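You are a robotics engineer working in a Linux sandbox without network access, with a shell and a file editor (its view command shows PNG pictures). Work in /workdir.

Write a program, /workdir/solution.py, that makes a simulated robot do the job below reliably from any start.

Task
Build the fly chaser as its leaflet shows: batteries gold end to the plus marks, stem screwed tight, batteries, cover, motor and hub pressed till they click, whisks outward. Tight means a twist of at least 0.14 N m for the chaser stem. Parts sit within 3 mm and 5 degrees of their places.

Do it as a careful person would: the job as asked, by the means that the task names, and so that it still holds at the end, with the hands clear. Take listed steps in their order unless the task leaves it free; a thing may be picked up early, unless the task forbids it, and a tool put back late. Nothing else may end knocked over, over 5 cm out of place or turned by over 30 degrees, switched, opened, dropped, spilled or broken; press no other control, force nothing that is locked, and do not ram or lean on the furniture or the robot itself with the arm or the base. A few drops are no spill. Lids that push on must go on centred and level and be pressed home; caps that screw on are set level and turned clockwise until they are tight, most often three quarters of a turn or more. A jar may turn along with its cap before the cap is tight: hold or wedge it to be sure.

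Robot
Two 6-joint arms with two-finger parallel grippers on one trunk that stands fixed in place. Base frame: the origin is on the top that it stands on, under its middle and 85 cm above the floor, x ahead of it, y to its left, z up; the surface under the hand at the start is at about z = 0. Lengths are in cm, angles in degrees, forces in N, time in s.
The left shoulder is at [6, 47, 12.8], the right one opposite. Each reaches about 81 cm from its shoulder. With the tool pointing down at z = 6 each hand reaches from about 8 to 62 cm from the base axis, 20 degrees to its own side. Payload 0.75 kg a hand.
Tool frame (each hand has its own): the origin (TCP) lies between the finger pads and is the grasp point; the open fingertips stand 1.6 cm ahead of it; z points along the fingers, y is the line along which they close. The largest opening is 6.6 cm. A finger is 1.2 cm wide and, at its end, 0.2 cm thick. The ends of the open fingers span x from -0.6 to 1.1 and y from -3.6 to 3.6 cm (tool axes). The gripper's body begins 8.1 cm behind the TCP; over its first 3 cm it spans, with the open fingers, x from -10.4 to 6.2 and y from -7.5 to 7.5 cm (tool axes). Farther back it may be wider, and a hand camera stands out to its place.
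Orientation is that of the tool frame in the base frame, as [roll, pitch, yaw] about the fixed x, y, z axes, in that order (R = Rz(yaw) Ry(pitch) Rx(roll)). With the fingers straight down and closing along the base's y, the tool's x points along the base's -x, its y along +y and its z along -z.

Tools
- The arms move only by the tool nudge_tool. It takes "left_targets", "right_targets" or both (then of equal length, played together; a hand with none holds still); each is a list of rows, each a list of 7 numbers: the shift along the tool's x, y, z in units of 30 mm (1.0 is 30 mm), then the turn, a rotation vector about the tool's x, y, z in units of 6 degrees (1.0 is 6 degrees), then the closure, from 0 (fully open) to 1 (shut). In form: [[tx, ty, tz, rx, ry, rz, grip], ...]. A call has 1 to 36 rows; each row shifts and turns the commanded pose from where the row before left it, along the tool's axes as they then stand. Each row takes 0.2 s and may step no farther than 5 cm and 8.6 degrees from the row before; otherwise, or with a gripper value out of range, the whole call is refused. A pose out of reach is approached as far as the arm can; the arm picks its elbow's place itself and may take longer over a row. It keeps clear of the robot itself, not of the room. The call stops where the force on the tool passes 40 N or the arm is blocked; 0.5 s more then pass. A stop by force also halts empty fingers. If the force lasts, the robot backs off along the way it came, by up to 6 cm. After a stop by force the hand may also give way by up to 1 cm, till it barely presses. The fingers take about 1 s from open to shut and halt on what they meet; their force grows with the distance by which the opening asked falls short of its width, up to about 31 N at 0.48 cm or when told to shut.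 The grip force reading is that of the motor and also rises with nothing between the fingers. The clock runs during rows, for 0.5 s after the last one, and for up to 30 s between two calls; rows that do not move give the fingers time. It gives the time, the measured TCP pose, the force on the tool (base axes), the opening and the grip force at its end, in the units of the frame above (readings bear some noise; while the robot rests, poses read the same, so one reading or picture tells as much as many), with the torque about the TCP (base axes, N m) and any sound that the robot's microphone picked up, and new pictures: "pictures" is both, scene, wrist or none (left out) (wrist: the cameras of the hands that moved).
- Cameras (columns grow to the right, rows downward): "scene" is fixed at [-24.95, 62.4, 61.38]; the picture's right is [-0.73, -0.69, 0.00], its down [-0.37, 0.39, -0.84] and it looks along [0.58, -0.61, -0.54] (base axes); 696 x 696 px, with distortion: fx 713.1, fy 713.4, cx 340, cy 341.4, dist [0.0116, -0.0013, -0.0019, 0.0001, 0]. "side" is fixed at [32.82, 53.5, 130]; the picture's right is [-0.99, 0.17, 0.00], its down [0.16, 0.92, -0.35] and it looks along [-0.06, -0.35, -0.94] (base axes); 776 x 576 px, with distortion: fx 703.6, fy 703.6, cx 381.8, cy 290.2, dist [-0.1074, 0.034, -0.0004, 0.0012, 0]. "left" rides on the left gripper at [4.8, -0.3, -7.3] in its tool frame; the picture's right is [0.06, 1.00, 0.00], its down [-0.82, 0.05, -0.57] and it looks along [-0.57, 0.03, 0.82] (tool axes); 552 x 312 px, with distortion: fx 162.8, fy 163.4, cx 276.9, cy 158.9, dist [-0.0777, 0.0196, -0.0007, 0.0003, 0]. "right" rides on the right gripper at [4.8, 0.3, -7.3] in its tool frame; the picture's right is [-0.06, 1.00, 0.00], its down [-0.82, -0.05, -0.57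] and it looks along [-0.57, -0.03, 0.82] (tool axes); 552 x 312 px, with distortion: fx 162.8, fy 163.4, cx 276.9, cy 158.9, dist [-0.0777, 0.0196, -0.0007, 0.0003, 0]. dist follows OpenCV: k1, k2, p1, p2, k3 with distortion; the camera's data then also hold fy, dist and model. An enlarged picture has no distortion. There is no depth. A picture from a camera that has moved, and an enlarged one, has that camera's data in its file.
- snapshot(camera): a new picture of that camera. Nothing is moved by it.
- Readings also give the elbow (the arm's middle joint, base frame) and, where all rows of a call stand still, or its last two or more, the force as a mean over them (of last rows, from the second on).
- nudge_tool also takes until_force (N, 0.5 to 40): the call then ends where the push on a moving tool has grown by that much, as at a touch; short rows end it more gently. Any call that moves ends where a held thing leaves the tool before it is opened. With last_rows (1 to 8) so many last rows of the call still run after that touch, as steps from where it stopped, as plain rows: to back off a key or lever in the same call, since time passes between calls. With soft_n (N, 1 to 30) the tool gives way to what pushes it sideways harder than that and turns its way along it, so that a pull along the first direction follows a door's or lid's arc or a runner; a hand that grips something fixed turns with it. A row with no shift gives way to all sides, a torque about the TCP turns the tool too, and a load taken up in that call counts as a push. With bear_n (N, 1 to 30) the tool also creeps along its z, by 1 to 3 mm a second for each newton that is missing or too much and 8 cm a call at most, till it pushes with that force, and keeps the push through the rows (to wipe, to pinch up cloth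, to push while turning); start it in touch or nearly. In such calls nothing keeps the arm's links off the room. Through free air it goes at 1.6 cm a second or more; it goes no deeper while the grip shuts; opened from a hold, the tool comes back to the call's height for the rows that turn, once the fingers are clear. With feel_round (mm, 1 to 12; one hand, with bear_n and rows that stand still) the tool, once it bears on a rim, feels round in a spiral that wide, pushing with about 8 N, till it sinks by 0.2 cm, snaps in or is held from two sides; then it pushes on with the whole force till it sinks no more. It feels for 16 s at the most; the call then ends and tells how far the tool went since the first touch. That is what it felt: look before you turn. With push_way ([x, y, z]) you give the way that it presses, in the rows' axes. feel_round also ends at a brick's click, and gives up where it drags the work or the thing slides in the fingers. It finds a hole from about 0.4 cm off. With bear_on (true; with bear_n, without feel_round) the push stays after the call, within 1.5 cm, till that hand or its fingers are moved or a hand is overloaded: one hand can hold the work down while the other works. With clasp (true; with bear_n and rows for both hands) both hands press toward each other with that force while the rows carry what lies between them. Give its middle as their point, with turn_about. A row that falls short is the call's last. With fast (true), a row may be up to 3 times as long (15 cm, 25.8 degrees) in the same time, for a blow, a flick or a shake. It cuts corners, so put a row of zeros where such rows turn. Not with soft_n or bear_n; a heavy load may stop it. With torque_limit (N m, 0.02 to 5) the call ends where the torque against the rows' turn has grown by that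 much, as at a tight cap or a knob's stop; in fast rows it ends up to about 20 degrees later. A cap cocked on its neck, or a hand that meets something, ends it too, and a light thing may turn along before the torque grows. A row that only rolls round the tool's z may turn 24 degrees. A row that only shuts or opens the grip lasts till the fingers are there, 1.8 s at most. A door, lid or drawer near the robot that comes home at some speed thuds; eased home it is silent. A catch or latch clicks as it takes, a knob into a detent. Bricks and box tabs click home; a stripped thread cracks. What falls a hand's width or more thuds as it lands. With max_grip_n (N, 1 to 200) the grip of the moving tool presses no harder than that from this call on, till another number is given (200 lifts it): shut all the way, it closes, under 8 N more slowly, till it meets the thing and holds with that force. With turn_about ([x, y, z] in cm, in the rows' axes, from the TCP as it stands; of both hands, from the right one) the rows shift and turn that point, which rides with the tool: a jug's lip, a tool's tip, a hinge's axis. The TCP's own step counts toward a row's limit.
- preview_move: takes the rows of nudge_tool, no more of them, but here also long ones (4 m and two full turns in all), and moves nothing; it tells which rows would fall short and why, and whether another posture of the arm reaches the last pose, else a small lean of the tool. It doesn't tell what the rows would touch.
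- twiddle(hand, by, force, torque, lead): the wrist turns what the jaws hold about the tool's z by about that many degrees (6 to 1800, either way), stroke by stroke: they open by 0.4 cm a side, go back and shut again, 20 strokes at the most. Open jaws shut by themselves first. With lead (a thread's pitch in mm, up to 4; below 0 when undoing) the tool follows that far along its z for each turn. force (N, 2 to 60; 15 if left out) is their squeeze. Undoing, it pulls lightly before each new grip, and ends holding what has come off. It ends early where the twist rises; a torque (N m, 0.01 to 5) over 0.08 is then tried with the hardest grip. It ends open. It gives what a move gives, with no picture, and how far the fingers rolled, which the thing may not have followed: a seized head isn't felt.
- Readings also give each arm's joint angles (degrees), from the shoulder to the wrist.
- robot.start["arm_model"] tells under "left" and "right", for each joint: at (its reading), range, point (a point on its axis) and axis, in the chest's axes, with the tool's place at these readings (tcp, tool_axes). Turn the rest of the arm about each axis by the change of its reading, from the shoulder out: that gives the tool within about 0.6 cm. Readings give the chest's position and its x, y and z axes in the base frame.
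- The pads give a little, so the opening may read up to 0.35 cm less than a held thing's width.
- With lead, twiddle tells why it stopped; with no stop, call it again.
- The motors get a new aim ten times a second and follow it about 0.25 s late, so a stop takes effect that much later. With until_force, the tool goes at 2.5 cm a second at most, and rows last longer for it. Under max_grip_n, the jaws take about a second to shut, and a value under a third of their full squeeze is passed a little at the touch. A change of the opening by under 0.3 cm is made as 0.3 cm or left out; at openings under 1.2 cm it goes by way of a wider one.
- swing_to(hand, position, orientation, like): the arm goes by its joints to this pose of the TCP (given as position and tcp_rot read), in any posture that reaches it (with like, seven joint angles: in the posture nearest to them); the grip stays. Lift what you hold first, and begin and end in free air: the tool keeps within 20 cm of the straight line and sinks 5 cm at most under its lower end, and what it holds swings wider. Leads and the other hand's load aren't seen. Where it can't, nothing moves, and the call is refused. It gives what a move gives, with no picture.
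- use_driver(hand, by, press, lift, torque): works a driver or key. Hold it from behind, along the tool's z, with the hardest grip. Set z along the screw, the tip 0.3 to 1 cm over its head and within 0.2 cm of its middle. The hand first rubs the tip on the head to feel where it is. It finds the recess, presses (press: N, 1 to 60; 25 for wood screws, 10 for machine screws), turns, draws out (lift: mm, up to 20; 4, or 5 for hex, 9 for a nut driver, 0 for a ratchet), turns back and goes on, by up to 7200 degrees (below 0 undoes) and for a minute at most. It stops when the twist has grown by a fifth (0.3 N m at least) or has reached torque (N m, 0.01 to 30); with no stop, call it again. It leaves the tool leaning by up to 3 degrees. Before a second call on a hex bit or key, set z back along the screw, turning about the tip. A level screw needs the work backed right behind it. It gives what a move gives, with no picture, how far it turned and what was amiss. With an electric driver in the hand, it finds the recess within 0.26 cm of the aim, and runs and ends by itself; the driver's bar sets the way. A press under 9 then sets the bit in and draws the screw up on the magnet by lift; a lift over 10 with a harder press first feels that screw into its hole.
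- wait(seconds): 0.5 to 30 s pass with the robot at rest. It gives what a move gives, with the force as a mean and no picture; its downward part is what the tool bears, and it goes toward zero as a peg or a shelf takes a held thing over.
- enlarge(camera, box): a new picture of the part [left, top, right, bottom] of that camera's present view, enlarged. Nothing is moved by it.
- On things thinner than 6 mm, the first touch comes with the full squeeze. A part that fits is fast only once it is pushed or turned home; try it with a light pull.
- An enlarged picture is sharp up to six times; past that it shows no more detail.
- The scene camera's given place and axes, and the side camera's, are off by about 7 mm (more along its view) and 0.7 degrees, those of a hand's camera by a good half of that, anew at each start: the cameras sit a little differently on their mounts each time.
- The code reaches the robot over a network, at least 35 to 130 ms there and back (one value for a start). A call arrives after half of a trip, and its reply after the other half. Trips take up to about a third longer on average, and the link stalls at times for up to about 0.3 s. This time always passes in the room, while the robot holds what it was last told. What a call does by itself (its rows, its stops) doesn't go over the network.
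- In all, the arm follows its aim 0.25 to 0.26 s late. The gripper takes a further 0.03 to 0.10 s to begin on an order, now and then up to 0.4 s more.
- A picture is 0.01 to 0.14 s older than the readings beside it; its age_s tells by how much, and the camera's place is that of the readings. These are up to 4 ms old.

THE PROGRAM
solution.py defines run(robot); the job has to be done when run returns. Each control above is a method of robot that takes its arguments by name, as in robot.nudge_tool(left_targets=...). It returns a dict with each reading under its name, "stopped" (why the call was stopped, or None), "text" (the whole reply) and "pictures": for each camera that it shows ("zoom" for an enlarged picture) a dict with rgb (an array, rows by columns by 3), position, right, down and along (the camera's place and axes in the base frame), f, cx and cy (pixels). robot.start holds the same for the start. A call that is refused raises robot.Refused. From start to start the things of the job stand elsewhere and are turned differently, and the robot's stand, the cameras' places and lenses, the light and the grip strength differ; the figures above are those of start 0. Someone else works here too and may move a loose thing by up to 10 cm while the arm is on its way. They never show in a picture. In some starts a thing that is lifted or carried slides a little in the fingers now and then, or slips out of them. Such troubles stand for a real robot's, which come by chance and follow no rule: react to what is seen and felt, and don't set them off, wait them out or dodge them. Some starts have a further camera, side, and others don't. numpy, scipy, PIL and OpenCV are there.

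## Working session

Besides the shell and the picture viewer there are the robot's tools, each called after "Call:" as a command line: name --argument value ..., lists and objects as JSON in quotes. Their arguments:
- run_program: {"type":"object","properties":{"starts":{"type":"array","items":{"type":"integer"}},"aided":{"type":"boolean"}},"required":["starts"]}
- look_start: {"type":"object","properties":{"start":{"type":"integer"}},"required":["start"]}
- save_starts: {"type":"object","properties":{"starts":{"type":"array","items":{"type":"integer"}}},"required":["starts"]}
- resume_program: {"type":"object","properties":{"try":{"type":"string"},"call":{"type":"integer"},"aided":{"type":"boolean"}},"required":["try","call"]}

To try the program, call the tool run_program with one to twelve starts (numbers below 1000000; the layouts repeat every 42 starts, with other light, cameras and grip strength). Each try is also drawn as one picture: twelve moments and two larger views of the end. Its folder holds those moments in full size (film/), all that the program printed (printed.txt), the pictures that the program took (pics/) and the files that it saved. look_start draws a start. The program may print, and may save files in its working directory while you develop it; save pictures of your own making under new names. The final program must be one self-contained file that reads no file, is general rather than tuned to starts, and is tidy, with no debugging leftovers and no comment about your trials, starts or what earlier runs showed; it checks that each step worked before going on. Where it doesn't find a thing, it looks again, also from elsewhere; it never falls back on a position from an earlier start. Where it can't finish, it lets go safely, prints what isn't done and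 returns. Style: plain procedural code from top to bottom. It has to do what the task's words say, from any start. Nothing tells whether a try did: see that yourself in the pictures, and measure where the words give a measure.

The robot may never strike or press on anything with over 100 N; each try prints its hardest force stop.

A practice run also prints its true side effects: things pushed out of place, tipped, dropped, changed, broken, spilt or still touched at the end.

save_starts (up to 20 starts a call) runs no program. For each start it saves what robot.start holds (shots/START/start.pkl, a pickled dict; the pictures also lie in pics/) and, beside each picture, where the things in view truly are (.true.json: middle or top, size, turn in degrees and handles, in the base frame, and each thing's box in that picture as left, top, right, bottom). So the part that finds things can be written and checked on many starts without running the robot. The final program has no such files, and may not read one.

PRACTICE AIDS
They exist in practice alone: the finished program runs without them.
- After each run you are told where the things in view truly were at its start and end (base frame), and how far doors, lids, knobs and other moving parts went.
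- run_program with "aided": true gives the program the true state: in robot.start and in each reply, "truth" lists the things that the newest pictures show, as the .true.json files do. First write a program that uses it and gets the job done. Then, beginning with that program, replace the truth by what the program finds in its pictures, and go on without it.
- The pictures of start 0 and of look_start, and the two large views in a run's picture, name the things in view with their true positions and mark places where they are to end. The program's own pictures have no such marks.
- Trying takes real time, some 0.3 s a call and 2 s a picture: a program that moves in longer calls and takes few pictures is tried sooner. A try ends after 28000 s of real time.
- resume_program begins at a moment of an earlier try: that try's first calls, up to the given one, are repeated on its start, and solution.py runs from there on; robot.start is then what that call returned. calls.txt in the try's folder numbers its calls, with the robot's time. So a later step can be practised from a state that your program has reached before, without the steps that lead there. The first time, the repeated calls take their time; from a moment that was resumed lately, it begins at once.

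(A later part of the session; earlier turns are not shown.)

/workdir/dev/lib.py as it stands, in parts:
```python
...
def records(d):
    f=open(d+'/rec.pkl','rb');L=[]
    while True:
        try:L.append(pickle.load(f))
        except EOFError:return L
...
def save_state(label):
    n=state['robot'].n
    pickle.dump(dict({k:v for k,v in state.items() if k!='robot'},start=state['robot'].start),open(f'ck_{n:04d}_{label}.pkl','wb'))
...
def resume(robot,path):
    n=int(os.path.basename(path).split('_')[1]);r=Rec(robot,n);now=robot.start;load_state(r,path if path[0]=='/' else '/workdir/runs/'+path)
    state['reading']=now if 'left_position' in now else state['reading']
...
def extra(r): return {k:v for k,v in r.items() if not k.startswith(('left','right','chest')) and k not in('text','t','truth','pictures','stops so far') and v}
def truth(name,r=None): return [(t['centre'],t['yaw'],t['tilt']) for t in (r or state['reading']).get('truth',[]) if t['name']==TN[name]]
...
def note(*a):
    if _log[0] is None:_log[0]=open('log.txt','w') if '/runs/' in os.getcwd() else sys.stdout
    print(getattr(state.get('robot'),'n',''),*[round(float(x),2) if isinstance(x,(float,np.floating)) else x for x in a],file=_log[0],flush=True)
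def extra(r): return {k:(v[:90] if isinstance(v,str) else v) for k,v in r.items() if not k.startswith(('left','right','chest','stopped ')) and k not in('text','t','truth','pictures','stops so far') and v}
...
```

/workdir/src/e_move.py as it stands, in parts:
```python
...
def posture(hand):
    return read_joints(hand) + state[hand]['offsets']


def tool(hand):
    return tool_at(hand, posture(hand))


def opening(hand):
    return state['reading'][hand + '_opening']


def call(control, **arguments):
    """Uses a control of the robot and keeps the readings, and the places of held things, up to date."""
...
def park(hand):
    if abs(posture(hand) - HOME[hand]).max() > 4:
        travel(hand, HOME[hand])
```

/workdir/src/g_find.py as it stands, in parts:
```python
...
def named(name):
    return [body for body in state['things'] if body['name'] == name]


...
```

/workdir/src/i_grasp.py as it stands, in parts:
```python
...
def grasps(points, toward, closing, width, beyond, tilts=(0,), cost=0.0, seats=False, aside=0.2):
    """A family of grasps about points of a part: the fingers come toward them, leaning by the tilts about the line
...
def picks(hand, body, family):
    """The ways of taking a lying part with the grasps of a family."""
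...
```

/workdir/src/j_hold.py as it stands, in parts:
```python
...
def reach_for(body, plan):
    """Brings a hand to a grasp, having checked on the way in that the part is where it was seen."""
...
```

```bash
cd /workdir; cat src/c_fit.py src/d_arm.py
```

```text
# ---------------------------------------------------------------------------
# Fitting the shapes to the edges in pictures
# ---------------------------------------------------------------------------

def project(view, points):
    """Pixels and depths of world points in a view."""
    c = apply(inv(view['T']), points)
    depth = c[..., 2]
    return c[..., :2] / np.maximum(depth, 0.3)[..., None] * view['f'] + view['c'], depth


def rays(view, pixels):
    """World directions through pixels, scaled to a depth of 1."""
    d = (np.asarray(pixels, float) - view['c']) / view['f']
    return np.concatenate([d, np.ones_like(d[..., :1])], -1) @ view['T'][:3, :3].T


def in_picture(view, pixels, margin=0):
    height, width = view['rgb'].shape[:2]
    return ((pixels > margin) & (pixels < [width - 1 - margin, height - 1 - margin])).all(-1)


def likeness(rgb, paint):
    """How well colours suit a paint, from 0 to 1."""
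    r, g, b = np.moveaxis(rgb.astype(np.float32), -1, 0)
    top = np.maximum(np.maximum(r, g), b)
    scale = top + 12
    vivid = (top - np.minimum(np.minimum(r, g), b)) / scale
    if paint == TEAL:
        return ramp((np.minimum(g, b) - r) / scale, 0.08, 0.24) * ramp(abs(g - b) / scale, 0.36, 0.22) * ramp(top, 18, 40)
    if paint == RED:
        return ramp((r - g - 1.5 * np.maximum(g - b, 0)) / scale, 0.12, 0.34) * ramp((b - g) / scale, 0.17, 0.08)
    if paint == PINK:
        return ramp((r - g) / scale, 0.1, 0.26) * ramp((b - g) / scale, 0.02, 0.11) * ramp(top, 25, 55)
    if paint == BLUE:
        return ramp((b - np.maximum(r, g)) / scale, 0.1, 0.3)
    if paint == GOLD:
        return ramp((g - b) / scale, 0.2, 0.42) * ramp((r - g) / scale, -0.05, 0.05) * ramp(top, 25, 60)
    if paint == BLACK:
        return ramp(top, 125, 65) * ramp(vivid * scale, 55, 25)
    if paint == WHITE:
        return ramp(top, 45, 120) * ramp(vivid, 0.42, 0.22)
    if paint == WOOD:
        return ramp((r - b) / scale, 0.1, 0.24) * ramp((g - b) / scale, 0.04, 0.12) * ramp((r - g) / scale, 0.0, 0.07)
    if paint == GREEN:
        return ramp((g - np.maximum(r, b)) / scale, 0.1, 0.25)
    if paint == HOLE:
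        return ramp(top, 190, 110)
    return np.full(top.shape, 0.6, np.float32)


def cast(shape, T, origin, directions):
    """Where rays first meet a shape: their depths and the solids that they meet."""
    origin = apply(inv(T), origin)
    directions = (directions @ T[:3, :3]).astype(np.float32)
    depth = np.full(len(directions), np.inf)
    solid = np.full(len(directions), -1)
    facing = np.zeros((len(directions), 3))
    to_balls = shape['balls'][:, :3] - origin
    along = unit(directions) @ to_balls.T
    near = norm(to_balls) ** 2 - along ** 2 < shape['balls'][:, 3] ** 2
    for k in np.flatnonzero(near.any(0)):
        rows, planes = np.flatnonzero(near[:, k]), shape['planes'][k]
        slope = directions[rows] @ planes[:, :3].T + np.float32(1e-9)
        t = (-planes[:, 3] - planes[:, :3] @ origin).astype(np.float32) / slope
        enter = np.where(slope < 0, t, -np.inf)
        face = enter.argmax(1)
        enter = enter[np.arange(len(rows)), face]
        hit = (enter < np.where(slope > 0, t, np.inf).min(1)) & (enter > 0) & (enter < depth[rows])
        depth[rows[hit]], solid[rows[hit]], facing[rows[hit]] = enter[hit], k, planes[face[hit], :3]
    return depth, solid, facing @ T[:3, :3].T


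def cast_all(bodies, origin, directions):
    """Depth, paint and surface normal of what rays meet first among the bodies."""
    depth = np.full(len(directions), np.inf)
    paint = np.full(len(directions), NOTHING)
    facing = np.zeros((len(directions), 3))
    for body in bodies:
        d, solid, n = cast(body['shape'], body['T'], origin, directions)
        hit = d < depth
        depth[hit], paint[hit], facing[hit] = d[hit], body['shape']['paint'][solid[hit]], n[hit]
    return depth, paint, facing


def outline(view, body, bodies, count):
    """Points on a body's visible edges, with the paints on both sides of them."""
    shape, T, eye = body['shape'], body['T'], view['T'][:3, 3]
    ends = shape['points'][shape['edges']]
    front = np.einsum('ijk,ik->ij', shape['sides'], apply(inv(T), eye) - ends[:, 0]) > 0
    edge = np.flatnonzero((front[:, 0] != front[:, 1]) | (front.all(1) & shape['sharp']))
    px, depth = project(view, apply(T, ends[edge]))
    size = np.array(view['rgb'].shape[1::-1])
    length = norm(np.diff(np.clip(px, 0, size), axis=1)[:, 0]).clip(0, 1e4) * (depth.min(1) > 1)
    full = norm(px[:, 1] - px[:, 0]).clip(0, 4000) * (length > 0)
    spacing = max(length.sum() / count, 2.5)
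    marks = np.arange(spacing / 2, full.sum(), spacing)
    which = np.searchsorted(np.cumsum(full), marks)
    part = (np.cumsum(full)[which] - marks) / full[which]
    edge, across = edge[which], unit(px[which, 1] - px[which, 0]) @ [[0, 1], [-1, 0]]
    local = ends[edge, 0] + part[:, None] * (ends[edge, 1] - ends[edge, 0])
    px, depth = project(view, apply(T, local))
    keep = in_picture(view, px, 4)
    edge, part, across, local, px, depth = (a[keep] for a in (edge, part, across, local, px, depth))
    looks = rays(view, np.concatenate([px, px - 2 * across, px + 2 * across]))
    d, paint, facing = (np.split(a, 3) for a in cast_all(bodies, eye, looks))
    same = paint[1] == paint[2]
    with np.errstate(invalid='ignore'):
        crease = (np.sum(facing[1] * facing[2], 1) < 0.6) | (abs(d[1] - d[2]) > 0.8)
    keep = (d[0] > depth - 0.04) & (~same | (crease & (paint[1] != NOTHING) & (paint[1] != BLACK)))
    keep &= (paint[1] != HIDDEN) & (paint[2] != HIDDEN)
    return dict(edge=edge[keep], part=part[keep], local=local[keep], px=px[keep], across=across[keep],
                paints=np.column_stack(paint[1:])[keep], spacing=spacing)


def edge_scores(view, line, reach):
    """Adds to an outline where, and how clearly, fitting edges lie across it."""
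    steps = np.arange(-reach - 4, reach + 5)
    grid = line['px'][:, None] + steps[None, :, None] * line['across'][:, None]
    along = (line['across'] @ [[0, 1], [-1, 0]])[:, None]
    colour = sum(cv2.remap(view['rgb'], (grid + k * along).astype(np.float32), None, cv2.INTER_LINEAR,
                           borderMode=cv2.BORDER_REPLICATE) for k in (-1, 0, 1)) / 3
    change = norm(colour[:, 2:] - colour[:, :-2])
    before, here, after = change[:, 2:-4], change[:, 3:-3], change[:, 4:-2]
    sides = (colour[:, 1:-7] + colour[:, 2:-6]) / 2, (colour[:, 6:-2] + colour[:, 7:-1]) / 2
    score = (here > before) * (here >= after) * here ** 2 / (here ** 2 + (6 + 0.05 * norm(colour[:, 4:-4])) ** 2)
    for k in (0, 1):
        own, other = line['paints'][:, k], line['paints'][:, 1 - k]
        for paint in np.unique(own[own != NOTHING]):
            rows = own == paint
            score[rows] *= 0.03 + 0.97 * likeness(sides[k][rows], paint)
            rows &= other != paint
            score[rows] *= 1 - (0.85 if paint in PLAIN else 0.3) * likeness(sides[1 - k][rows], paint)
    score[line['paints'][:, 0] == line['paints'][:, 1]] *= 0.5
    line['score'] = score
    line['offset'] = steps[4:-4] + np.clip(0.5 * (after - before) / (2 * here - before - after + 1e-6), -0.5, 0.5)


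def pull(view, body, line, blur):
    """How far each outline point is from the picture's edge, and how sure that is."""
    world = apply(body['T'], line['local'])
    px, depth = project(view, world)
    off = line['offset'] - np.sum((px - line['px']) * line['across'], 1)[:, None]
    weight = line['score'] * np.exp(-0.5 * (off / blur) ** 2)
    weight *= weight / (weight.max(1, keepdims=True) + 1e-9)
    total = weight.sum(1)
    slope = np.column_stack([line['across'] * view['f'], -np.sum(line['across'] * (px - view['c']), 1)])
    slope = slope / np.maximum(depth, 1)[:, None] @ view['T'][:3, :3].T
    return (weight * off).sum(1) / (total + 1e-9), total / (total + 0.25), slope, world


def spread(shift_cm, turn_deg, R=np.eye(3)):
    """The information matrix of a pose that is known to so many cm and degrees along the axes of R."""
    both = np.kron(np.eye(2), R)
    return both @ np.diag(np.r_[np.ones(3) * shift_cm, np.ones(3) * turn_deg] ** -2.0) @ both.T


def fit(views, bodies, reach=12, rigs=(), count=260):
    """Moves the bodies that have an 'info', and the rigs that carry the views, till edges and shapes agree.

    Bodies with 'used' take part, the others only hide things.  Each used body gets a 'match' from 0 to 1."""
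    used = [b for b in bodies if b.get('used', 'info' in b)]
    free = [b for b in bodies if 'info' in b] + list(rigs)
    slot = {id(node): slice(6 * k, 6 * k + 6) for k, node in enumerate(free)}
    priors = [node.get('prior', node['T']) for node in free]
    mounts = [inv(v['rig']['T']) @ v['T'] if id(v.get('rig')) in slot else None for v in views]
    lines, H = [], np.zeros((6 * len(free),) * 2)
    for width in [w for w in (reach, reach // 2) if w > 7] + [6, 4]:
        lines = [(v, b, outline(v, b, bodies + v.get('hiders', []), count)) for v in views for b in used]
        lines = [entry for entry in lines if len(entry[2]['px']) > 3]
        for view, body, line in lines:
            edge_scores(view, line, width)
        for blur in np.geomspace(width / 2, max(width / 6, 0.9), 5 if free else 0):
            H, push = np.zeros((6 * len(free),) * 2), np.zeros(6 * len(free))
            for view, body, line in lines:
                error, weight, slope, world = pull(view, body, line, blur)
                J = np.zeros((len(error), len(push)))
                for node, sign in ((body, 1), (view.get('rig'), -1)):
                    if id(node) in slot:
                        J[:, slot[id(node)]] = sign * np.c_[slope, np.radians(np.cross(world - node['T'][:3, 3], slope))]
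                weight = weight / (0.6 * blur) ** 2 / np.sqrt(max(weight.sum() / 12, 1))
                H += J.T @ (J * weight[:, None])
                push += J.T @ (error * weight)
            for node, prior in zip(free, priors):
                H[slot[id(node)], slot[id(node)]] += node['info']
                push[slot[id(node)]] += node['info'] @ gap(node['T'], prior)
            step = np.linalg.solve(H, push)
            for node in free:
                node['T'] = moved(node['T'], step[slot[id(node)]])
            for view, mount in zip(views, mounts):
                if mount is not None:
                    view['T'] = view['rig']['T'] @ mount
    for body in used:
        sure = [pull(v, b, line, 1.2)[1] for v, b, line in lines if b is body]
        body['seen'] = sum(map(len, sure))
        body['proof'] = sum((pull(v, b, line, 1.2)[1] - 0.33).sum() * line['spacing'] for v, b, line in lines if b is body)
        body['match'] = np.mean(np.concatenate(sure)) / 0.8 if sure else 0.0
    for node in free:
        node['cov'] = np.linalg.inv(H)[slot[id(node)], slot[id(node)]]
    return lines


def sight_map(view, bodies):
    """Which pixels are not covered by the fingers or by these bodies."""
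    height, width = view['rgb'].shape[:2]
    grid = np.mgrid[2:width:5, 2:height:5].T
    depth = cast_all(bodies + view.get('hiders', []), view['T'][:3, 3], rays(view, grid.reshape(-1, 2)))[0]
    free = cv2.erode(np.isinf(depth).reshape(grid.shape[:2]).astype(np.uint8), np.ones((3, 3)))
    return np.pad(cv2.resize(free, (width - 2, height - 2), interpolation=cv2.INTER_NEAREST), 1)


def nearness_maps(view, radius):
    """For each pixel, whether each paint, and an edge of each of 8 directions, is near."""
    if radius not in view['maps']:
        dx, dy = (cv2.Sobel(view['rgb'], cv2.CV_32F, *d, scale=0.25) for d in ((1, 0), (0, 1)))
        xx, xy, yy = (dx * dx).sum(2), (dx * dy).sum(2), (dy * dy).sum(2)
        power = np.hypot(xx - yy, 2 * xy)
        strength = power / (power + (7 + 0.05 * norm(view['rgb'])) ** 2)
        bins = np.arctan2(2 * xy, xx - yy) * 4 / np.pi
        layers = [likeness(view['rgb'], paint) for paint in range(PAINTS)]
        layers += [strength * (abs((bins - k + 4) % 8 - 4) < 0.8) for k in range(8)]
        disc = cv2.getStructuringElement(cv2.MORPH_ELLIPSE, (2 * radius + 1,) * 2)
        layers = np.array([cv2.blur(cv2.dilate((255 * layer).astype(np.uint8), disc), (radius | 1,) * 2) for layer in layers])
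        layers[[NOTHING, HIDDEN, STEEL, HOLE]] = 255
        view['maps'][radius] = layers
    return view['maps'][radius]


def disc_of(radius, step, plane=(X, Y)):
    grid = np.mgrid[-radius:radius + step / 2:step, -radius:radius + step / 2:step].reshape(2, -1).T
    return grid[norm(grid) <= radius + step / 2] @ np.array(plane)


def search(views, shape, poses, shifts, slack=0.35):
    """Tries a shape at these poses, each with all the shifts.  Returns the best score and shifted pose for each."""
    found = []
    for T in poses:
        body, total, count = dict(shape=shape, T=T), np.zeros(len(shifts)), np.full(len(shifts), 10.0)
        for view in views:
            line = outline(view, body, [body], 60)
            if len(line['px']) < 5:
                continue
            points = apply(inv(view['T']) @ T, line['local']).astype(np.float32)
            maps = nearness_maps(view, 2 ** int(np.clip(np.log2(slack * view['f'] / np.median(points[:, 2])) + 0.5, 0, 4)))
            x, y, z = points.T[:, :, None] + (shifts @ view['T'][:3, :3]).T[:, None].astype(np.float32)
            _, height, width = maps.shape
            zoom = np.float32(view['f']) / np.maximum(z, 1)
            cell = (y * zoom + np.float32(view['c'][1] + 0.5)).clip(0, height - 1).astype(np.int32) * width
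            cell += (x * zoom + np.float32(view['c'][0] + 0.5)).clip(0, width - 1).astype(np.int32)
            bins = PAINTS + np.rint(np.arctan2(*line['across'].T[::-1]) * 8 / np.pi).astype(int) % 8
            edge, left, right = (maps.take(cell + (layer * height * width)[:, None]) for layer in (bins, *line['paints'].T))
            shown = view['open'].take(cell)
            total += ((edge * shown).astype(np.float32) * left * right).sum(0) / 255 ** 3
            count += 0.25 * len(cell) + 0.75 * shown.sum(0)
        best = np.argmax(total / count)
        found.append((total[best] / count[best], shift(shifts[best]) @ T))
    return found


# ---------------------------------------------------------------------------
# The arms: kinematics and clearance
# ---------------------------------------------------------------------------

HANDS = ('left', 'right')
OTHER = dict(left='right', right='left')
SHOULDER = dict(left=np.array([6, 47, 12.8]), right=np.array([6, -47, 12.8]))
SIGNS = dict(left=np.array([-1, 1, 1, -1, 1, -1]), right=np.ones(6))
LOWEST, HIGHEST = np.array([-175, -104, 2, -175, -105, -175]), np.array([175, 70, 178, 175, 126, 175])
UPPER_ARM, FOREARM, HAND_LENGTH = np.array([5.955, 0, 30]), 30.0, 19.98
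MOUNTS = dict(left=pose(rot([-28.05, -26.48, 83.54]), (4.77, -0.27, -7.37)),
              right=pose(rot([-26.78, -28.58, 90.17]), (4.8, 0.27, -7.37)))
FULL_OPENING = 6.6


def hinge(axis, degrees):
    """Turns about the axis with this number, as a stack of poses."""
    i, j = (axis + 1) % 3, (axis + 2) % 3
    T = np.zeros(np.shape(degrees) + (4, 4)) + np.eye(4)
    T[..., i, i] = T[..., j, j] = np.cos(np.radians(degrees))
    T[..., j, i] = np.sin(np.radians(degrees))
    T[..., i, j] = -T[..., j, i]
    return T


def links(hand, joints):
    """The poses of upper arm, forearm and tool, for one set of joint angles or many."""
    a = np.moveaxis(joints * SIGNS[hand], -1, 0)
    upper = shift(SHOULDER[hand]) @ hinge(2, a[0]) @ hinge(1, a[1])
    fore = upper @ shift(UPPER_ARM) @ hinge(1, a[2])
    return upper, fore, fore @ shift(FOREARM * Z) @ hinge(2, a[3]) @ hinge(1, a[4]) @ hinge(2, a[5]) @ shift(HAND_LENGTH * Z)


def tool_at(hand, joints):
    return links(hand, joints)[2]


def joints_for(hand, T, near=None):
    """Joint angles for tool poses, with the wrist least twisted or nearest to a posture; nan where out of reach."""
    x, y, z = np.moveaxis(T[..., :3, 3] - HAND_LENGTH * T[..., :3, 2] - SHOULDER[hand], -1, 0)
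    upper, kink = norm(UPPER_ARM), np.arctan2(UPPER_ARM[0], UPPER_ARM[2])
    cos = (x ** 2 + y ** 2 + z ** 2 - upper ** 2 - FOREARM ** 2) / (2 * upper * FOREARM)
    bend = np.arccos(np.where(abs(cos) < 1, cos, np.nan))
    lean = np.arctan2(np.hypot(x, y), z) - np.arctan2(FOREARM * np.sin(bend), upper + FOREARM * cos)
    arm = np.degrees([np.arctan2(y, x), lean - kink, bend + kink])
    M = hinge(1, -arm[1] - arm[2]) @ hinge(2, -arm[0]) @ T
    both = [np.stack([*arm, *np.degrees([np.arctan2(k * M[..., 1, 2], k * M[..., 0, 2]), k * np.arccos(M[..., 2, 2].clip(-1, 1)),
                                         np.arctan2(k * M[..., 2, 1], -k * M[..., 2, 0])])], -1) * SIGNS[hand] for k in BOTH]
    cost = [abs(q[..., 3:4]) if near is None else abs(q - near)[..., 3:5].sum(-1, keepdims=True) for q in both]
    return np.where(cost[0] < cost[1], *both)


def joint_room(joints):
    """Degrees that a posture keeps from the joints' stops and from the straight elbow."""
    room = np.minimum(np.minimum(joints - LOWEST, HIGHEST - joints).min(-1), joints[..., 2] - 22)
    return np.nan_to_num(room, nan=-99)


def ball_row(a, b, radius, count):
    return np.column_stack([np.linspace(a, b, count), np.full(count, radius)])


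FINGER_BALLS = np.concatenate([ball_row((x0, y, z), (x1, y, z), r, 4) for x0, x1, y, z, r in (
    (-0.4, 0.85, 0.1, 1.48, 0.1), (-0.4, 0.9, 0.18, 1.0, 0.17), (-0.4, 0.9, 0.3, 0.45, 0.26), (-0.45, 0.9, 0.47, -0.2, 0.36),
    (-0.6, 0.95, 0.7, -1.0, 0.5), (-0.8, 1.05, 0.97, -2.0, 0.65), (-1.1, 1.4, 1.3, -3.2, 0.85), (-1.6, 1.7, 1.6, -4.8, 1.15),
    (-0.7, 0.7, 1.9, -6.8, 1.4))])
HAND_BALLS = np.concatenate([
    ball_row((-1.0, -6.1, -9.3), (-1.0, 6.1, -9.3), 1.7, 7), ball_row((1.0, -6.1, -9.3), (1.0, 6.1, -9.3), 1.7, 7),
    ball_row((0, 0, -12.2), (0, 0, -20), 3.5, 4), ball_row((3.2, 0, -9), (5, 0, -8), 1.3, 2),
    ball_row((-6.7, -1.2, -12), (-6.7, 1.2, -12), 1.9, 2), ball_row((-8.9, -1.2, -10.8), (-8.9, 1.2, -10.8), 1.9, 2),
    ball_row((-4, 0, -12), (-4, 0, -12), 1.8, 1)])
FOREARM_BALLS = np.concatenate([ball_row((0, 0, 0), (0, 0, 0), 5, 1), ball_row((0, 0, 4), (0, 0, 27), 3.9, 7)])
UPPER_BALLS = ball_row((0, 0, 14), (0, 0, 30), 3.6, 5)
FINGERS = 2 * len(FINGER_BALLS)


def carried(T, balls):
    """Balls, given in the frame of a pose or of a stack of poses, in the world."""
    middles = balls[:, :3] @ np.swapaxes(T[..., :3, :3], -1, -2) + T[..., None, :3, 3]
    return np.concatenate([middles, np.broadcast_to(balls[:, 3:], middles.shape[:-1] + (1,))], -1)


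def hand_balls(opening):
    return np.concatenate([(FINGER_BALLS + [0, opening / 2, 0, 0]) * [1, k, 1, 1] for k in BOTH] + [HAND_BALLS])


def arm_balls(hand, joints, tool_balls):
    """Balls that cover an arm, beginning with those that ride on its tool."""
    upper, fore, tool = links(hand, joints)
    return np.concatenate([carried(tool, tool_balls), carried(fore, FOREARM_BALLS), carried(upper, UPPER_BALLS)], -2)


def off_box(points, low, high):
    out = np.maximum(low - points, points - high)
    return norm(np.maximum(out, 0)) + np.minimum(out.max(-1), 0)


def clearance(balls, bodies, most=4.0):
    """How far each ball is from the bodies, less the leeway that a body asks for."""
    flat = balls.reshape(-1, 4).astype(np.float32)
    room = np.full(len(flat), most, np.float32)
    for body in bodies:
        radii = flat[:, 3] + np.float32(body.get('leeway', 0))
        if 'balls' in body:
            local, middles = flat[:, :3], body['balls'][:, :3]
            rows = np.flatnonzero(off_box(local, middles.min(0) - 5, middles.max(0) + 5) - radii < room)
            apart = cdist(local[rows], middles) - body['balls'][:, 3]
            room[rows] = np.minimum(room[rows], apart.min(1) - radii[rows])
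            continue
        bounds = body['shape']['bounds']
        local = apply(inv(body['T']), flat[:, :3]).astype(np.float32)
        near = np.flatnonzero(off_box(local, bounds[:, 0].min(0), bounds[:, 1].max(0)) - radii < room)
        for (low, high), planes in zip(bounds, body['shape']['planes']) if len(near) else ():
            apart = off_box(local[near], low, high) - radii[near]
            close = apart < room[near]
            rows = near[close]
            outside = (local[rows] @ planes[:, :3].T + planes[:, 3]).max(1) - radii[rows]
            room[rows] = np.minimum(room[rows], np.maximum(apart[close], outside))
    return room.reshape(balls.shape[:-1])
```

```bash
cd /workdir; cat src/g_find.py src/h_room.py; cat runs/037_start18/log.txt | tail -30; ls runs/037_start18
```

```text
# ---------------------------------------------------------------------------
# Finding things in the pictures
# ---------------------------------------------------------------------------

UPRIGHT, UPSIDE_DOWN, ON_LEFT, ON_RIGHT, ON_END = (0, 0, 0), (180, 0, 0), (90, 0, 0), (-90, 0, 0), (0, -90, 0)
# For each part: the paint to look for and about how many square cm of it show, the step between the yaws that are
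# tried, and the ways that it may lie, each with the span of yaws that look different.  The likely ways come first.
PARTS = dict(
    base=dict(paint=TEAL, area=110, step=10, likely=1, rests=[(UPRIGHT, 360)]),
    battery=dict(paint=BLUE, area=7, step=20, likely=1, rests=[(UPRIGHT, 360), (ON_END, 1), ((0, 90, 0), 1)]),
    cover=dict(paint=WHITE, area=50, step=12, likely=1, rests=[(UPRIGHT, 180), (ON_LEFT, 360), (ON_END, 360), (UPSIDE_DOWN, 180)]),
    stem=dict(paint=None, step=7.5, likely=1, rests=[(UPRIGHT, 1), (ON_LEFT, 360)]),
    motor=dict(paint=TEAL, area=18, step=20, likely=1, rests=[(ON_LEFT, 360), (UPRIGHT, 1)]),
    hub=dict(paint=RED, area=12, step=15, likely=3, rests=[(UPRIGHT, 180), (ON_LEFT, 360), (UPSIDE_DOWN, 180), (ON_END, 360)]),
    whisk=dict(paint=PINK, area=30, step=8, likely=4, rests=[((0, 5, 0), 360), (ON_LEFT, 360), (ON_RIGHT, 360), (UPSIDE_DOWN, 360)]))
CELL = 0.5
GROUND = np.moveaxis(np.mgrid[7:58:CELL, -42:60:CELL, 1.8:2], 0, -1)[:, :, 0]


def named(name):
    return [body for body in state['things'] if body['name'] == name]


def middle_of(body):
    corners = body['shape']['points']
    return apply(body['T'], (corners.min(0) + corners.max(0)) / 2)


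def on_board(points, margin=0.0):
    return np.any([(abs(apply(inv(board['T']), points)[..., :2]) < board['shape']['bounds'][0, 1, :2] - margin).all(-1)
                   for board in named('board')], 0)


def resting(name, rest, yaw, point):
    """The pose of a part that lies at a point."""
    body = make_body(name, turn(yaw * Z) @ turn(rest))
    return shift(*(point - middle_of(body))[:2], BOARD_Z * on_board(point) - corners_of(body)[:, 2].min()) @ body['T']


def at_pixels(image, view, points):
    """What an image of the view's size holds where these points show, and 0 outside."""
    px, depth = project(view, points)
    inside = in_picture(view, px) & (depth > 1)
    px = np.where(inside[..., None], px, 0).round().astype(int)
    return image[px[..., 1], px[..., 0]] * inside


def solid_things(*left_out):
    return [body for body in things_but(*left_out) if body['name'] not in ('table', 'board', 'zone')]


def surroundings(*left_out):
    """The shapes and poses of the things that may hide others."""
    return [dict(shape=body['shape'], T=body['T']) for body in things_but(*left_out) if body['name'] not in ('table', 'zone', 'trunk')]


def unexplained(views, *left_out):
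    """Copies of views in which the known things are covered up."""
    return [dict(view, open=sight_map(view, solid_things(*left_out))) for view in views]


def paint_map(views, paint):
    """How much of a paint shows at each place of the table."""
    total, weight = np.zeros(GROUND.shape[:2]), np.full(GROUND.shape[:2], 0.05)
    for view in views:
        sight = at_pixels(view['open'], view, GROUND) * unit(view['T'][:3, 3] - GROUND)[..., 2] ** 3
        total += sight * at_pixels(nearness_maps(view, 4)[paint], view, GROUND) / 255
        weight += sight
    return total / weight


def patches(views, paint, area):
    """The middles of the patches of a paint, first those whose area is nearest to this; white stands out only on the board."""
    mask = (paint_map(views, paint) > 0.35) & ((paint != WHITE) | on_board(GROUND, 1.5))
    count, labels = cv2.connectedComponents(cv2.morphologyEx(mask.astype(np.uint8), cv2.MORPH_CLOSE, np.ones((3, 3))))
    cells = [GROUND[labels == k] for k in range(1, count)]
    cells = sorted((c for c in cells if len(c) * CELL ** 2 > area / 12), key=lambda c: abs(np.log(len(c) * CELL ** 2 / area)))
    return [(c.min(0) + c.max(0)) / 2 for c in cells[:6]]


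def best_views(views, points, count):
    """The views that show these points best, from different sides."""
    toward = np.array([view['T'][:3, 3] for view in views]) - np.mean(points, 0)
    worth = np.array([at_pixels(view['open'], view, points).mean() ** 2 * min(view['f'] / far, 14)
                      for view, far in zip(views, norm(toward))]) * unit(toward)[:, 2]
    chosen = []
    while len(chosen) < count and worth.max() > 0.2:
        chosen.append(views[worth.argmax()])
        worth *= (0.3 + 0.7 * ramp(angle(toward, toward[worth.argmax()]), 0, 30)) * (worth < worth.max())
    return chosen


def guesses(views, name, point, radius, rests):
    """The best scores and poses of a part near a point: for each way of lying, two that point differently."""
    part, found = PARTS[name], []
    near = best_views(views, point + disc_of(radius, radius / 2), 2 if part['paint'] in PLAIN else 4)
    for rest, span in rests:
        poses = [resting(name, rest, yaw, point) for yaw in np.arange(0, span, part['step'])]
        tried = sorted(search(near, SHAPES[name], poses, disc_of(radius, 0.45)), key=lambda guess: -guess[0])
        found += tried[:1] + [guess for guess in tried if norm(gap(guess[1], tried[0][1])[3:]) > 70][:1]
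    return found


def refine(views, body, reach, doubt=(0.8, 10, np.eye(3)), stands_for=None):
    """Fits a body to views, among the other things; returns how well it matches."""
    trial = dict(shape=body['shape'], T=body['T'], info=spread(*doubt))
    lines = fit(views, [trial] + surroundings(body, stands_for), reach, count=160)
    if DRAW[0] and reach != 10 or DRAW[0] > 1: dump(views, lines)  # debug
    body.update({key: trial[key] for key in ('T', 'match', 'seen', 'proof', 'cov')})
    return body['match'] if body['seen'] > 25 else 0.0


def skin_of(body):
    return apply(body['T'], body['shape']['skin'][:, :3])


def fitted(views, name, found, stands_for=None):
    """The best guesses that match once they are fitted, and lie on the table and not within other things."""
    found = sorted(found, key=lambda guess: -guess[0])[:6]
    bodies = [make_body(name, T) for score, T in found if score > max(0.6 * found[0][0], 0.08)]
    bodies = [body for body in bodies if refine(best_views(views, skin_of(body), 4), body, 10, stands_for=stands_for) > 0.38]
    return [body for body in bodies if corners_of(body)[:, 2].min() < 3.5
            and clearance(carried(body['T'], body['shape']['skin']), solid_things(stands_for)).min() > -1.2]


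def find_near(views, name, point, radius, rests, stands_for=None):
    """The pose of a part near a point that most of the views' edges speak for."""
    bodies = fitted(views, name, guesses(views, name, point, radius, rests), stands_for)
    return max(bodies, key=lambda body: body['proof'] * (1 + 0.1 * body['T'][2, 2]), default=None)


def candidates(views, name, any_way=False):
    """Yields the places on the table where a part may lie, the likeliest first."""
    part, views = PARTS[name], unexplained(views)
    rests, weak = part['rests'][:None if any_way else part['likely']], []
    for point in patches(views, part['paint'], part['area']) if part['paint'] else ():
        body = find_near(views, name, point, 4, rests)
        if body is not None and body['match'] > 0.55:
            yield body
        elif body is not None:
            weak.append(body)
    yield from sorted(weak, key=lambda body: -body['match'])
    if part['paint'] not in PLAIN:
        found = [guess for point in GROUND[8::18, 8::18].reshape(-1, 3) for guess in guesses(views, name, point, 6.4, rests)]
        yield from sorted(fitted(views, name, found), key=lambda body: -body['match'])


# ---------------------------------------------------------------------------
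# Getting to know the table: survey, calibration and the things that stand about
# ---------------------------------------------------------------------------

# Places of the tool for the survey: x, y toward the hand's own side, z, and how far it leans forward.
SURVEY = dict(left=[(18, 33, 25, 0), (33, 36, 27, 15), (25, 28, 31, 50), (35, 15, 26, 15), (18, 10, 25, 0)],
              right=[(18, 20, 25, 0), (33, 22, 27, 15), (25, 8, 31, 50), (35, 3, 26, 15), (18, -1, 25, 0)])


def zone(x, y, z, T=np.eye(4)):
    """A box that the arms keep out of."""
    return dict(name='zone', shape=make_shape([(HIDDEN, box(x, y, z))]), T=T)


def wide_views(hand):
    """Two pictures that cover what the camera sees above the fingers."""
    return [picture(hand, (column, 0), 150) for column in (150, 402)]


def survey():
    views = []
    for hand in HANDS:
        park(OTHER[hand])
        for x, y, z, tilt in SURVEY[hand]:
            T = pose(rot(-tilt * Y) @ DOWN, (x, y * np.sign(SHOULDER[hand][1]), z))
            postures = joints_for(hand, np.array([shift(-0.5 * up, 0, up) @ T for up in (0, 4, 8, 12)]))
            postures = postures[joint_room(postures) > 3]
            for joints in postures[room_at(hand, postures, obstacles(hand)) > 3][:1]:
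                travel(hand, joints)
                views += wide_views(hand)
    return views


def circle_base(base):
    """Close-ups of the base from postures that differ as much as they can."""
    views, weights = [], [2, 2, 2, 1, 1, 0.7]
    for hand in HANDS[::-1]:
        park(OTHER[hand])
        used = [posture(hand)]
        for _ in range(6):
            postures = viewpoints(hand, middle_of(base), (21, 33), (40, 90))[0]
            novelty = cdist(postures * weights, np.array(used) * weights).min(1)
            used.append(postures[np.argmax(np.minimum(novelty, 90) - 0.15 * effort(hand, postures))])
            travel(hand, used[-1])
            views += [close_up(hand, corners_of(base), 3.5), picture(hand)]
    return views[::2], views[1::2]


def find_furniture(views, name, point, radius, yaws):
    """Looks for a big thing that stands level on the table within a radius of a point."""
    poses = [pose(rot(yaw * Z), (*point[:2], 0)) for yaw in yaws]
    views = best_views(views, apply(poses[0], SHAPES[name]['skin'][:, :3]), 6)
    body = make_body(name, max(search(views, SHAPES[name], poses, disc_of(radius, 0.7), 0.8), key=lambda guess: guess[0])[1])
    return body if refine(views, body, 14, ((2, 2, 0.1), (0.3, 0.3, 4))) > 0.3 else None


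def calibrate(views):
    """Finds the joints' offsets, the base and the board.  Returns all the views that were used."""
    bases = [base for view in views for base in islice(candidates([view], 'base'), 1)]
    if not bases:
        raise Trouble('the base is not in sight')
    base = max(bases, key=lambda body: body['proof'])
    close, wide = circle_base(base)
    sightings = [s for view in close for s in sighting(view, base, 6)]
    if min(sum(s['hand'] == hand for s in sightings) for hand in HANDS) < 4:
        raise Trouble('the base did not show in enough pictures')
    solve_offsets(sightings, [base])
    for view in views + close + wide:
        place_view(view)
    wood = cv2.blur(paint_map(views, WOOD), (int(62 / CELL), int(23 / CELL)), borderType=cv2.BORDER_CONSTANT)
    board = find_furniture(views, 'board', GROUND.reshape(-1, 3)[wood.argmax()], 4, range(-6, 7, 2))
    if board is None:
        raise Trouble('the board is not in sight')
    sightings = [s for view in close for s in sighting(view, base, 0)] + [s for view in wide + views for s in sighting(view, board, 1)]
    misfits = solve_offsets(sightings, [base, board])
    note('cal',len(sightings),misfits.round(0),state['left']['offsets'],state['right']['offsets'])  # debug
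    if min(sum(s['hand'] == hand and s['body'] is base and m < 8 for s, m in zip(sightings, misfits)) for hand in HANDS) < 4:
        raise Trouble('the sightings of the base do not agree')
    state['things'] += [board, base]
    return [place_view(view) for view in views + wide]


def furnish(views):
    """Adds what stands behind the board, and keeps the arms high beyond its ends and where nothing was made out."""
    board = named('board')[0]['T']
    things = [zone((-13, 3), (43, 90), (0, 11), board), zone((3, 50), (51, 90), (0, 30), board),
              zone((8, 40), (-80, -33), (0, 10), board), zone((17, 40), (-80, -33), (0, 19), board)]
    for name, x, y, radius, yaw, unseen in (('leaflet', 26, -10, 8, 9, ((13, 40), (-35, 14), (0, 27))),
                                            ('scale', 27, 22, 10, 20, ((13, 45), (10, 35), (0, 21))),
                                            ('printer', 26, 41, 5, 6, ((9, 40), (33, 51), (0, 11)))):
        body = find_furniture(views, name, apply(board, (x, y, 0)), radius, np.linspace(-yaw, yaw, 7))
        things.append(zone(*unseen, board) if body is None else body)
    return things
411 stem     m0.56 d[-1.09  0.27  0.28] yaw -96 tilt 1/0
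411 plan right 1.65 [ 0.09 -0.02 10.51] [ 0.2  -0.04 -0.98] 1.8
417 hover 0.54 [-0.1  -0.02 -0.04  0.21  0.4   0.46]
421 creep 188:-4,0 162:-10,1 61:9,2 [-0.04  0.04 -0.02]
421 at [ 0.03 -0.05  0.01  0.1  -0.5   0.32]
422 shut 2.02 32.8
426 held 0.66 [-0.02  0.02  0.13 -0.57 -0.07 -1.05]
431 held 0.57 [ 0.01 -0.01 -0.02  0.15 -0.04  0.53]
441 cmp 0.58 0.73 held [-0.01  0.02 -0.02 -0.06 -0.02  0.21] on [-0.13 -0.14  0.08 -0.91  1.63  0.04]
448 cmp 0.57 0.75 held [ 0.01  0.   -0.02 -0.01  0.08  0.04] on [ 0.02 -0.   -0.    0.13 -0.16  0.21]
461 creep 159:-6,15 152:-7,10 119:4,7 96:3,5 84:3,6 85:-1,-4 74:-3,-12 13:4,0 15:1,-9 -22:8,6 -21:8,6 -20:9,7 -18:9,6 [-0.01  0.04  0.05]
467 creep 75:-3,3 47:-25,-2 48:-13,-10 47:-13,-9 48:4,-12 10:6,3 [0.08 0.06 0.13]
470 cmp 0.57 0.78 held [-0.04 -0.03  0.04  0.31 -0.34  0.48] on [-0.   -0.   -0.03  0.15 -0.03 -0.15]
470 misfit [-0.02  0.04  0.71] 1.17
476 creep 71:2,1 55:6,-13 55:4,-15 55:5,-15 54:2,-17 54:0,-20 [ 0.23 -0.07 -0.51]
476 push [ 0.23 -0.07 -0.51 -1.23  1.07 -0.22] F[-4. -9. -6.] de
480 [([27.5, 6.6, 10.6], 173.0, 0)]
calls.txt
ck_0426_held.pkl
ck_0480_set.pkl
film
film.png
fit0441_001.jpg
fit0448_002.jpg
fit0470_003.jpg
log.txt
pics
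printed.txt
rec.pkl
solution.py
```

```bash
cd /workdir; cat > solution.py <<'E'
exec(open('/workdir/dev/lib.py').read())
def run(robot):
    resume(robot,glob.glob('/workdir/runs/037_start18/ck*set*')[0])
    base=named('base')[0];b=named('stem')[0]
    fam=grasps([(0,0,10)],-Z,Y,2.18,1.2,aside=0)
    plans=[p for h in HANDS for p in picks(h,b,fam)]
    plan=min(plans,key=lambda p:p['cost']);h=plan['hand']
    note(h,plan['cost'],b['T'][:3,3],b['T'][:3,2],base['T'][:3,3])
    park(OTHER[h])
    reach_for(b,plan);save_state('over')
    note(posture(h),truth('stem'),truth('base'))
    for k in range(5):
        r=call('twiddle',hand=h,by=180,torque=0.2,lead=2)
        note(r['text'][:600] if k==0 else '',extra(r),tool(h)[:3,3],opening(h),posture(h))
        r=state['robot'].snapshot(camera='scene');note(truth('stem',r),truth('base',r))
E
```

```text
(no output)
```

Call:
resume_program --try "037_start18" --call 480 --aided true

```text
start 18: the program ran to its end; ended at 715 s after 23 calls; force stops 0; side effects: fly stem is still touched; picture: runs/038_start18/film.png
truly, at the start (base frame, cm): fly chaser base middle [29.7, 2.5, 2.9], turned 115.0 degrees; pink fly whisk middle [32.2, 22.4, 2.4], turned -90.0 degrees; pink fly whisk middle [43.5, 20.4, 0.9], turned -70.0 degrees; chaser battery middle [23.1, 35.1, 0.7], turned -14.0 degrees; chaser battery middle [24.8, 21.6, 1.7], turned -89.0 degrees; battery cover middle [23.1, -15.7, 2.8], turned -27.0 degrees; chaser stem middle [37.7, -14.0, 7.5], turned 90.0 degrees; motor head middle [40.3, 5.4, 2.4], turned -134.0 degrees; red rotor hub middle [23.0, -24.9, 1.6], turned 140.0 degrees; market dial scale pan middle [62.9, 24.2, 20.3], slid to -0.0 (shut 0.0, open 1.6); cookie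 can lid middle [26.8, 39.2, 0.2], turned 93.0 degrees; market dial scale middle [62.6, 24.3, 8.5], turned -101.0 degrees; small parts board middle [32.2, 1.0, 1.6], turned -90.0 degrees; label printer roll cover middle [58.3, 42.0, 10.4], turned to -0.0 degrees (shut 0.0, open 100.0); label printer middle [53.2, 42.0, 5.1], turned -90.0 degrees; empty cookie can middle [27.0, 49.0, 5.0], turned 90.0 degrees
truly, at the end (base frame, cm): fly chaser base middle [29.5, 2.3, 2.9], turned 113.0 degrees; pink fly whisk middle [32.2, 22.2, 2.4], turned -90.0 degrees; pink fly whisk middle [43.6, 20.2, 0.8], turned -69.0 degrees; battery cover middle [30.7, -0.4, 5.0], turned 113.0 degrees; chaser stem middle [27.7, 6.5, 10.5], turned -174.0 degrees; motor head middle [40.3, 5.2, 2.4], turned -134.0 degrees; red rotor hub middle [23.0, -25.1, 1.6], turned 140.0 degrees; small parts board middle [32.2, 0.8, 1.6], turned -90.0 degrees; order card middle [28.0, -37.0, 0.0], turned -90.0 degrees; fly chaser leaflet middle [56.8, -9.6, 13.3], turned -92.0 degrees; wafer rolls bag middle [32.0, -53.9, 1.3]; impulse bag sealer press arm middle [55.0, -46.4, 13.2], turned to -24.0 degrees (shut -24.0, open 0.0); cookie can lid middle [26.8, 39.3, 0.2], turned 92.0 degrees; market dial scale middle [62.6, 24.3, 8.5], turned -101.0 degrees; market dial scale pan middle [62.9, 24.2, 20.3], slid to -0.0 (shut 0.0, open 1.6); label printer print button middle [51.0, 39.5, 7.8], slid to -0.0 (shut 0.0, open 0.2)
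truly, parts that move: market dial scale pan slides from 0 (shut) to 16 (open) mm: -0 at the start, -0 to -0 on the way, -0 at the end; label printer roll cover turns from 0 (shut) to 100 (open) degrees: -0 at the start, -0 to -0 on the way, -0 at the end; label printer print button slides from 0 (shut) to 2 (open) mm: -0 at the start, -0 to -0 on the way, -0 at the end; can seamer lifting lever turns from 0 (shut) to 50 (open) degrees: 0 at the start, 0 to 0 on the way, 0 at the end; impulse bag sealer press arm turns from -24 (shut) to 0 (open) degrees: -24 at the start, -24 to -24 on the way, -24 at the end; impulse bag sealer film dial turns from 0 (shut) to 90 (open) degrees: 0 at the start, 0 to 0 on the way, 0 at the end
```

```bash
cd /workdir; cat runs/038_start18/log.txt; cat runs/038_start18/calls.txt | tail -24 | cut -c1-150
```

```text
480 left 0.02 [26.45  6.8   4.06] [-0.01 -0.02  1.  ] [28.6   2.49  1.04]
488 hover 0.51 [ 0.21 -0.04  0.06 -0.75  0.11  0.3 ]
493 creep 191:6,-12 113:-19,33 37:-10,13 [-0.06  0.08  0.12]
493 at [ 0.06 -0.07 -0.12 -0.21  0.11  0.38]
493 [ 62.92  19.72  79.22  -0.12  81.09 142.08] [([27.8, 6.7, 10.6], 171.0, 0)] [([29.7, 2.5, 2.9], 115.0, 0)]
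494 t: 463.1
left_position: [27.11, 5.84, 13.81]
left_tcp_rot: [178.9, 2.3, 80.4]
left_force: [1.8, -4.5, 0.9]
left_mean force: [1.38, -5.05, 1.74]
left_ft_torque: [-0.06, -0.1, 0.1]
left_opening: 3.32
left_grip_force: 0.1
left_joint angles: [62.6, 20.0, 0.0, 80.0, 0.5, 77.6, -37.1]
left_elbow: [13.29, 32.9, 38.99]
right_position: [24.96, -37.56, 30.02]
right_tcp_rot: [-179.9, 2.7, 178.9]
right_force: [2.6, 0.9, 0.7]
right_mean force: [2.05, 0.75, 1.48]
right_ft_torque: [0.06, -0.03, 0.1]
right_opening: 2.92
right_grip_force: 0.1
right_joint angles: [27.7, -27.6, 0.0, 102.5, -1.4, 102.8, 28.4]
rig {'fingers rolled': 180.0, 'strokes': 2} [26.63  6.96 14.09] 3.32 [ 62.75  19.59  80.    -0.01  80.99 -37.72]
495 [([27.7, 6.6, 10.5], -9.0, 0)] [([29.7, 2.5, 2.9], 115.0, 0)]
496  {'fingers rolled': 111.0, 'strokes': 4} [26.7   6.56 12.85] 6.6 [  63.33   21.27   79.83   -1.02   80.17 -175.82]
497 [([27.6, 6.8, 10.5], -127.0, 0)] [([29.5, 2.6, 2.9], 113.0, 0)]
498  {'fingers rolled': 3.0, 'strokes': 3} [26.55  6.09 12.47] 6.6 [  64.03   22.55   78.58   -1.62   80.77 -175.92]
499 [([27.6, 6.8, 10.5], -127.0, 0)] [([29.4, 2.6, 2.9], 113.0, 0)]
500 twiddle {'stopped': 'the arm has no room for the strokes', 'fingers rolled': 13.0, 'strokes': 3}
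500  {'stopped': 'the arm has no room for the strokes', 'fingers rolled': 13.0, 'strokes': 3} [27.41  6.19 11.79] 1.73 [  63.22   23.81   77.93   -2.12   80.7  -141.52]
501 [([27.7, 6.5, 10.5], -171.0, 0)] [([29.5, 2.3, 2.9], 113.0, 0)]
502 twiddle {'stopped': 'the arm has no room for the strokes', 'fingers rolled': 3.0, 'strokes': 3}
502  {'stopped': 'the arm has no room for the strokes', 'fingers rolled': 3.0, 'strokes': 3} [27.04  5.75 11.78] 1.73 [  64.     23.69   78.14   -2.43   79.82 -175.92]
503 [([27.7, 6.5, 10.5], -174.0, 0)] [([29.5, 2.3, 2.9], 113.0, 0)]
480 440.2 s nudge_tool
481 441.8 s swing_to
482 443.2 s swing_to
483 444.3 s nudge_tool
484 446.0 s swing_to
485 447.3 s swing_to
486 448.5 s nudge_tool
487 449.6 s wait
488 449.6 s enlarge
489 450.7 s nudge_tool
490 451.5 s nudge_tool
491 452.3 s nudge_tool
492 453.1 s nudge_tool
493 453.9 s nudge_tool
494 463.1 s twiddle
495 463.1 s snapshot
496 537.2 s twiddle
497 537.3 s snapshot
498 605.0 s twiddle
499 605.1 s snapshot
500 691.9 s twiddle
501 692.0 s snapshot
502 714.7 s twiddle
503 714.8 s snapshot
```

```bash
cd /workdir; cat > dev/tw.py <<'E'
exec(open('/workdir/dev/lib.py').read())
for n,(name,k,r) in enumerate(records(glob.glob('/workdir/runs/'+sys.argv[1]+'*')[0])):
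    if name=='twiddle':
        print(n,k);print('\n'.join(l for l in (r if isinstance(r,str) else r['text']).split('\n') if not l.startswith((OTHER[k['hand']],'chest')) and 'elbow' not in l))
E
python dev/tw.py 038
```

```text
14 {'hand': 'left', 'by': 180, 'torque': 0.2, 'lead': 2}
t: 463.1
left_position: [27.11, 5.84, 13.81]
left_tcp_rot: [178.9, 2.3, 80.4]
left_force: [1.8, -4.5, 0.9]
left_mean force: [1.38, -5.05, 1.74]
left_ft_torque: [-0.06, -0.1, 0.1]
left_opening: 3.32
left_grip_force: 0.1
left_joint angles: [62.6, 20.0, 0.0, 80.0, 0.5, 77.6, -37.1]
fingers rolled: 180.0
strokes: 2
16 {'hand': 'left', 'by': 180, 'torque': 0.2, 'lead': 2}
t: 537.2
left_position: [27.16, 5.45, 12.55]
left_tcp_rot: [-179.7, -1.7, -58.4]
left_force: [0.2, 0.2, 2.1]
left_mean force: [0.43, -0.08, 2.93]
left_ft_torque: [-0.06, 0.05, 0.05]
left_opening: 6.6
left_grip_force: 0.1
left_joint angles: [63.2, 21.6, 0.0, 79.8, -0.5, 76.8, -175.2]
fingers rolled: 111.0
strokes: 4
18 {'hand': 'left', 'by': 180, 'torque': 0.2, 'lead': 2}
t: 605.0
left_position: [26.99, 4.97, 12.16]
left_tcp_rot: [-179.1, -1.2, -59.4]
left_force: [0.8, -1.7, 2.2]
left_mean force: [0.26, 0.14, 1.37]
left_ft_torque: [0.13, -0.05, 0.07]
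left_opening: 6.6
left_grip_force: 0.1
left_joint angles: [63.9, 23.0, 0.0, 78.5, -1.1, 77.3, -175.3]
fingers rolled: 3.0
strokes: 3
20 {'hand': 'left', 'by': 180, 'torque': 0.2, 'lead': 2}
t: 691.9
left_position: [27.87, 5.08, 11.46]
left_tcp_rot: [-179.2, -1.4, -24.3]
left_force: [1.1, 1.3, 5.6]
left_mean force: [1.39, 0.62, 5.72]
left_ft_torque: [-0.05, 0.1, 0.07]
left_opening: 1.73
left_grip_force: 32.9
left_joint angles: [63.1, 24.2, 0.0, 77.9, -1.6, 77.3, -140.9]
fingers rolled: 13.0
strokes: 3
stopped: the arm has no room for the strokes
22 {'hand': 'left', 'by': 180, 'torque': 0.2, 'lead': 2}
t: 714.7
left_position: [27.48, 4.64, 11.46]
left_tcp_rot: [-178.3, -1.5, -59.6]
left_force: [3.8, -6.2, 3.2]
left_ft_torque: [0.03, 0.22, 0.01]
left_opening: 1.73
left_grip_force: 11.7
left_joint angles: [63.9, 24.1, 0.0, 78.1, -1.9, 76.4, -175.3]
fingers rolled: 3.0
strokes: 3
stopped: the arm has no room for the strokes
```

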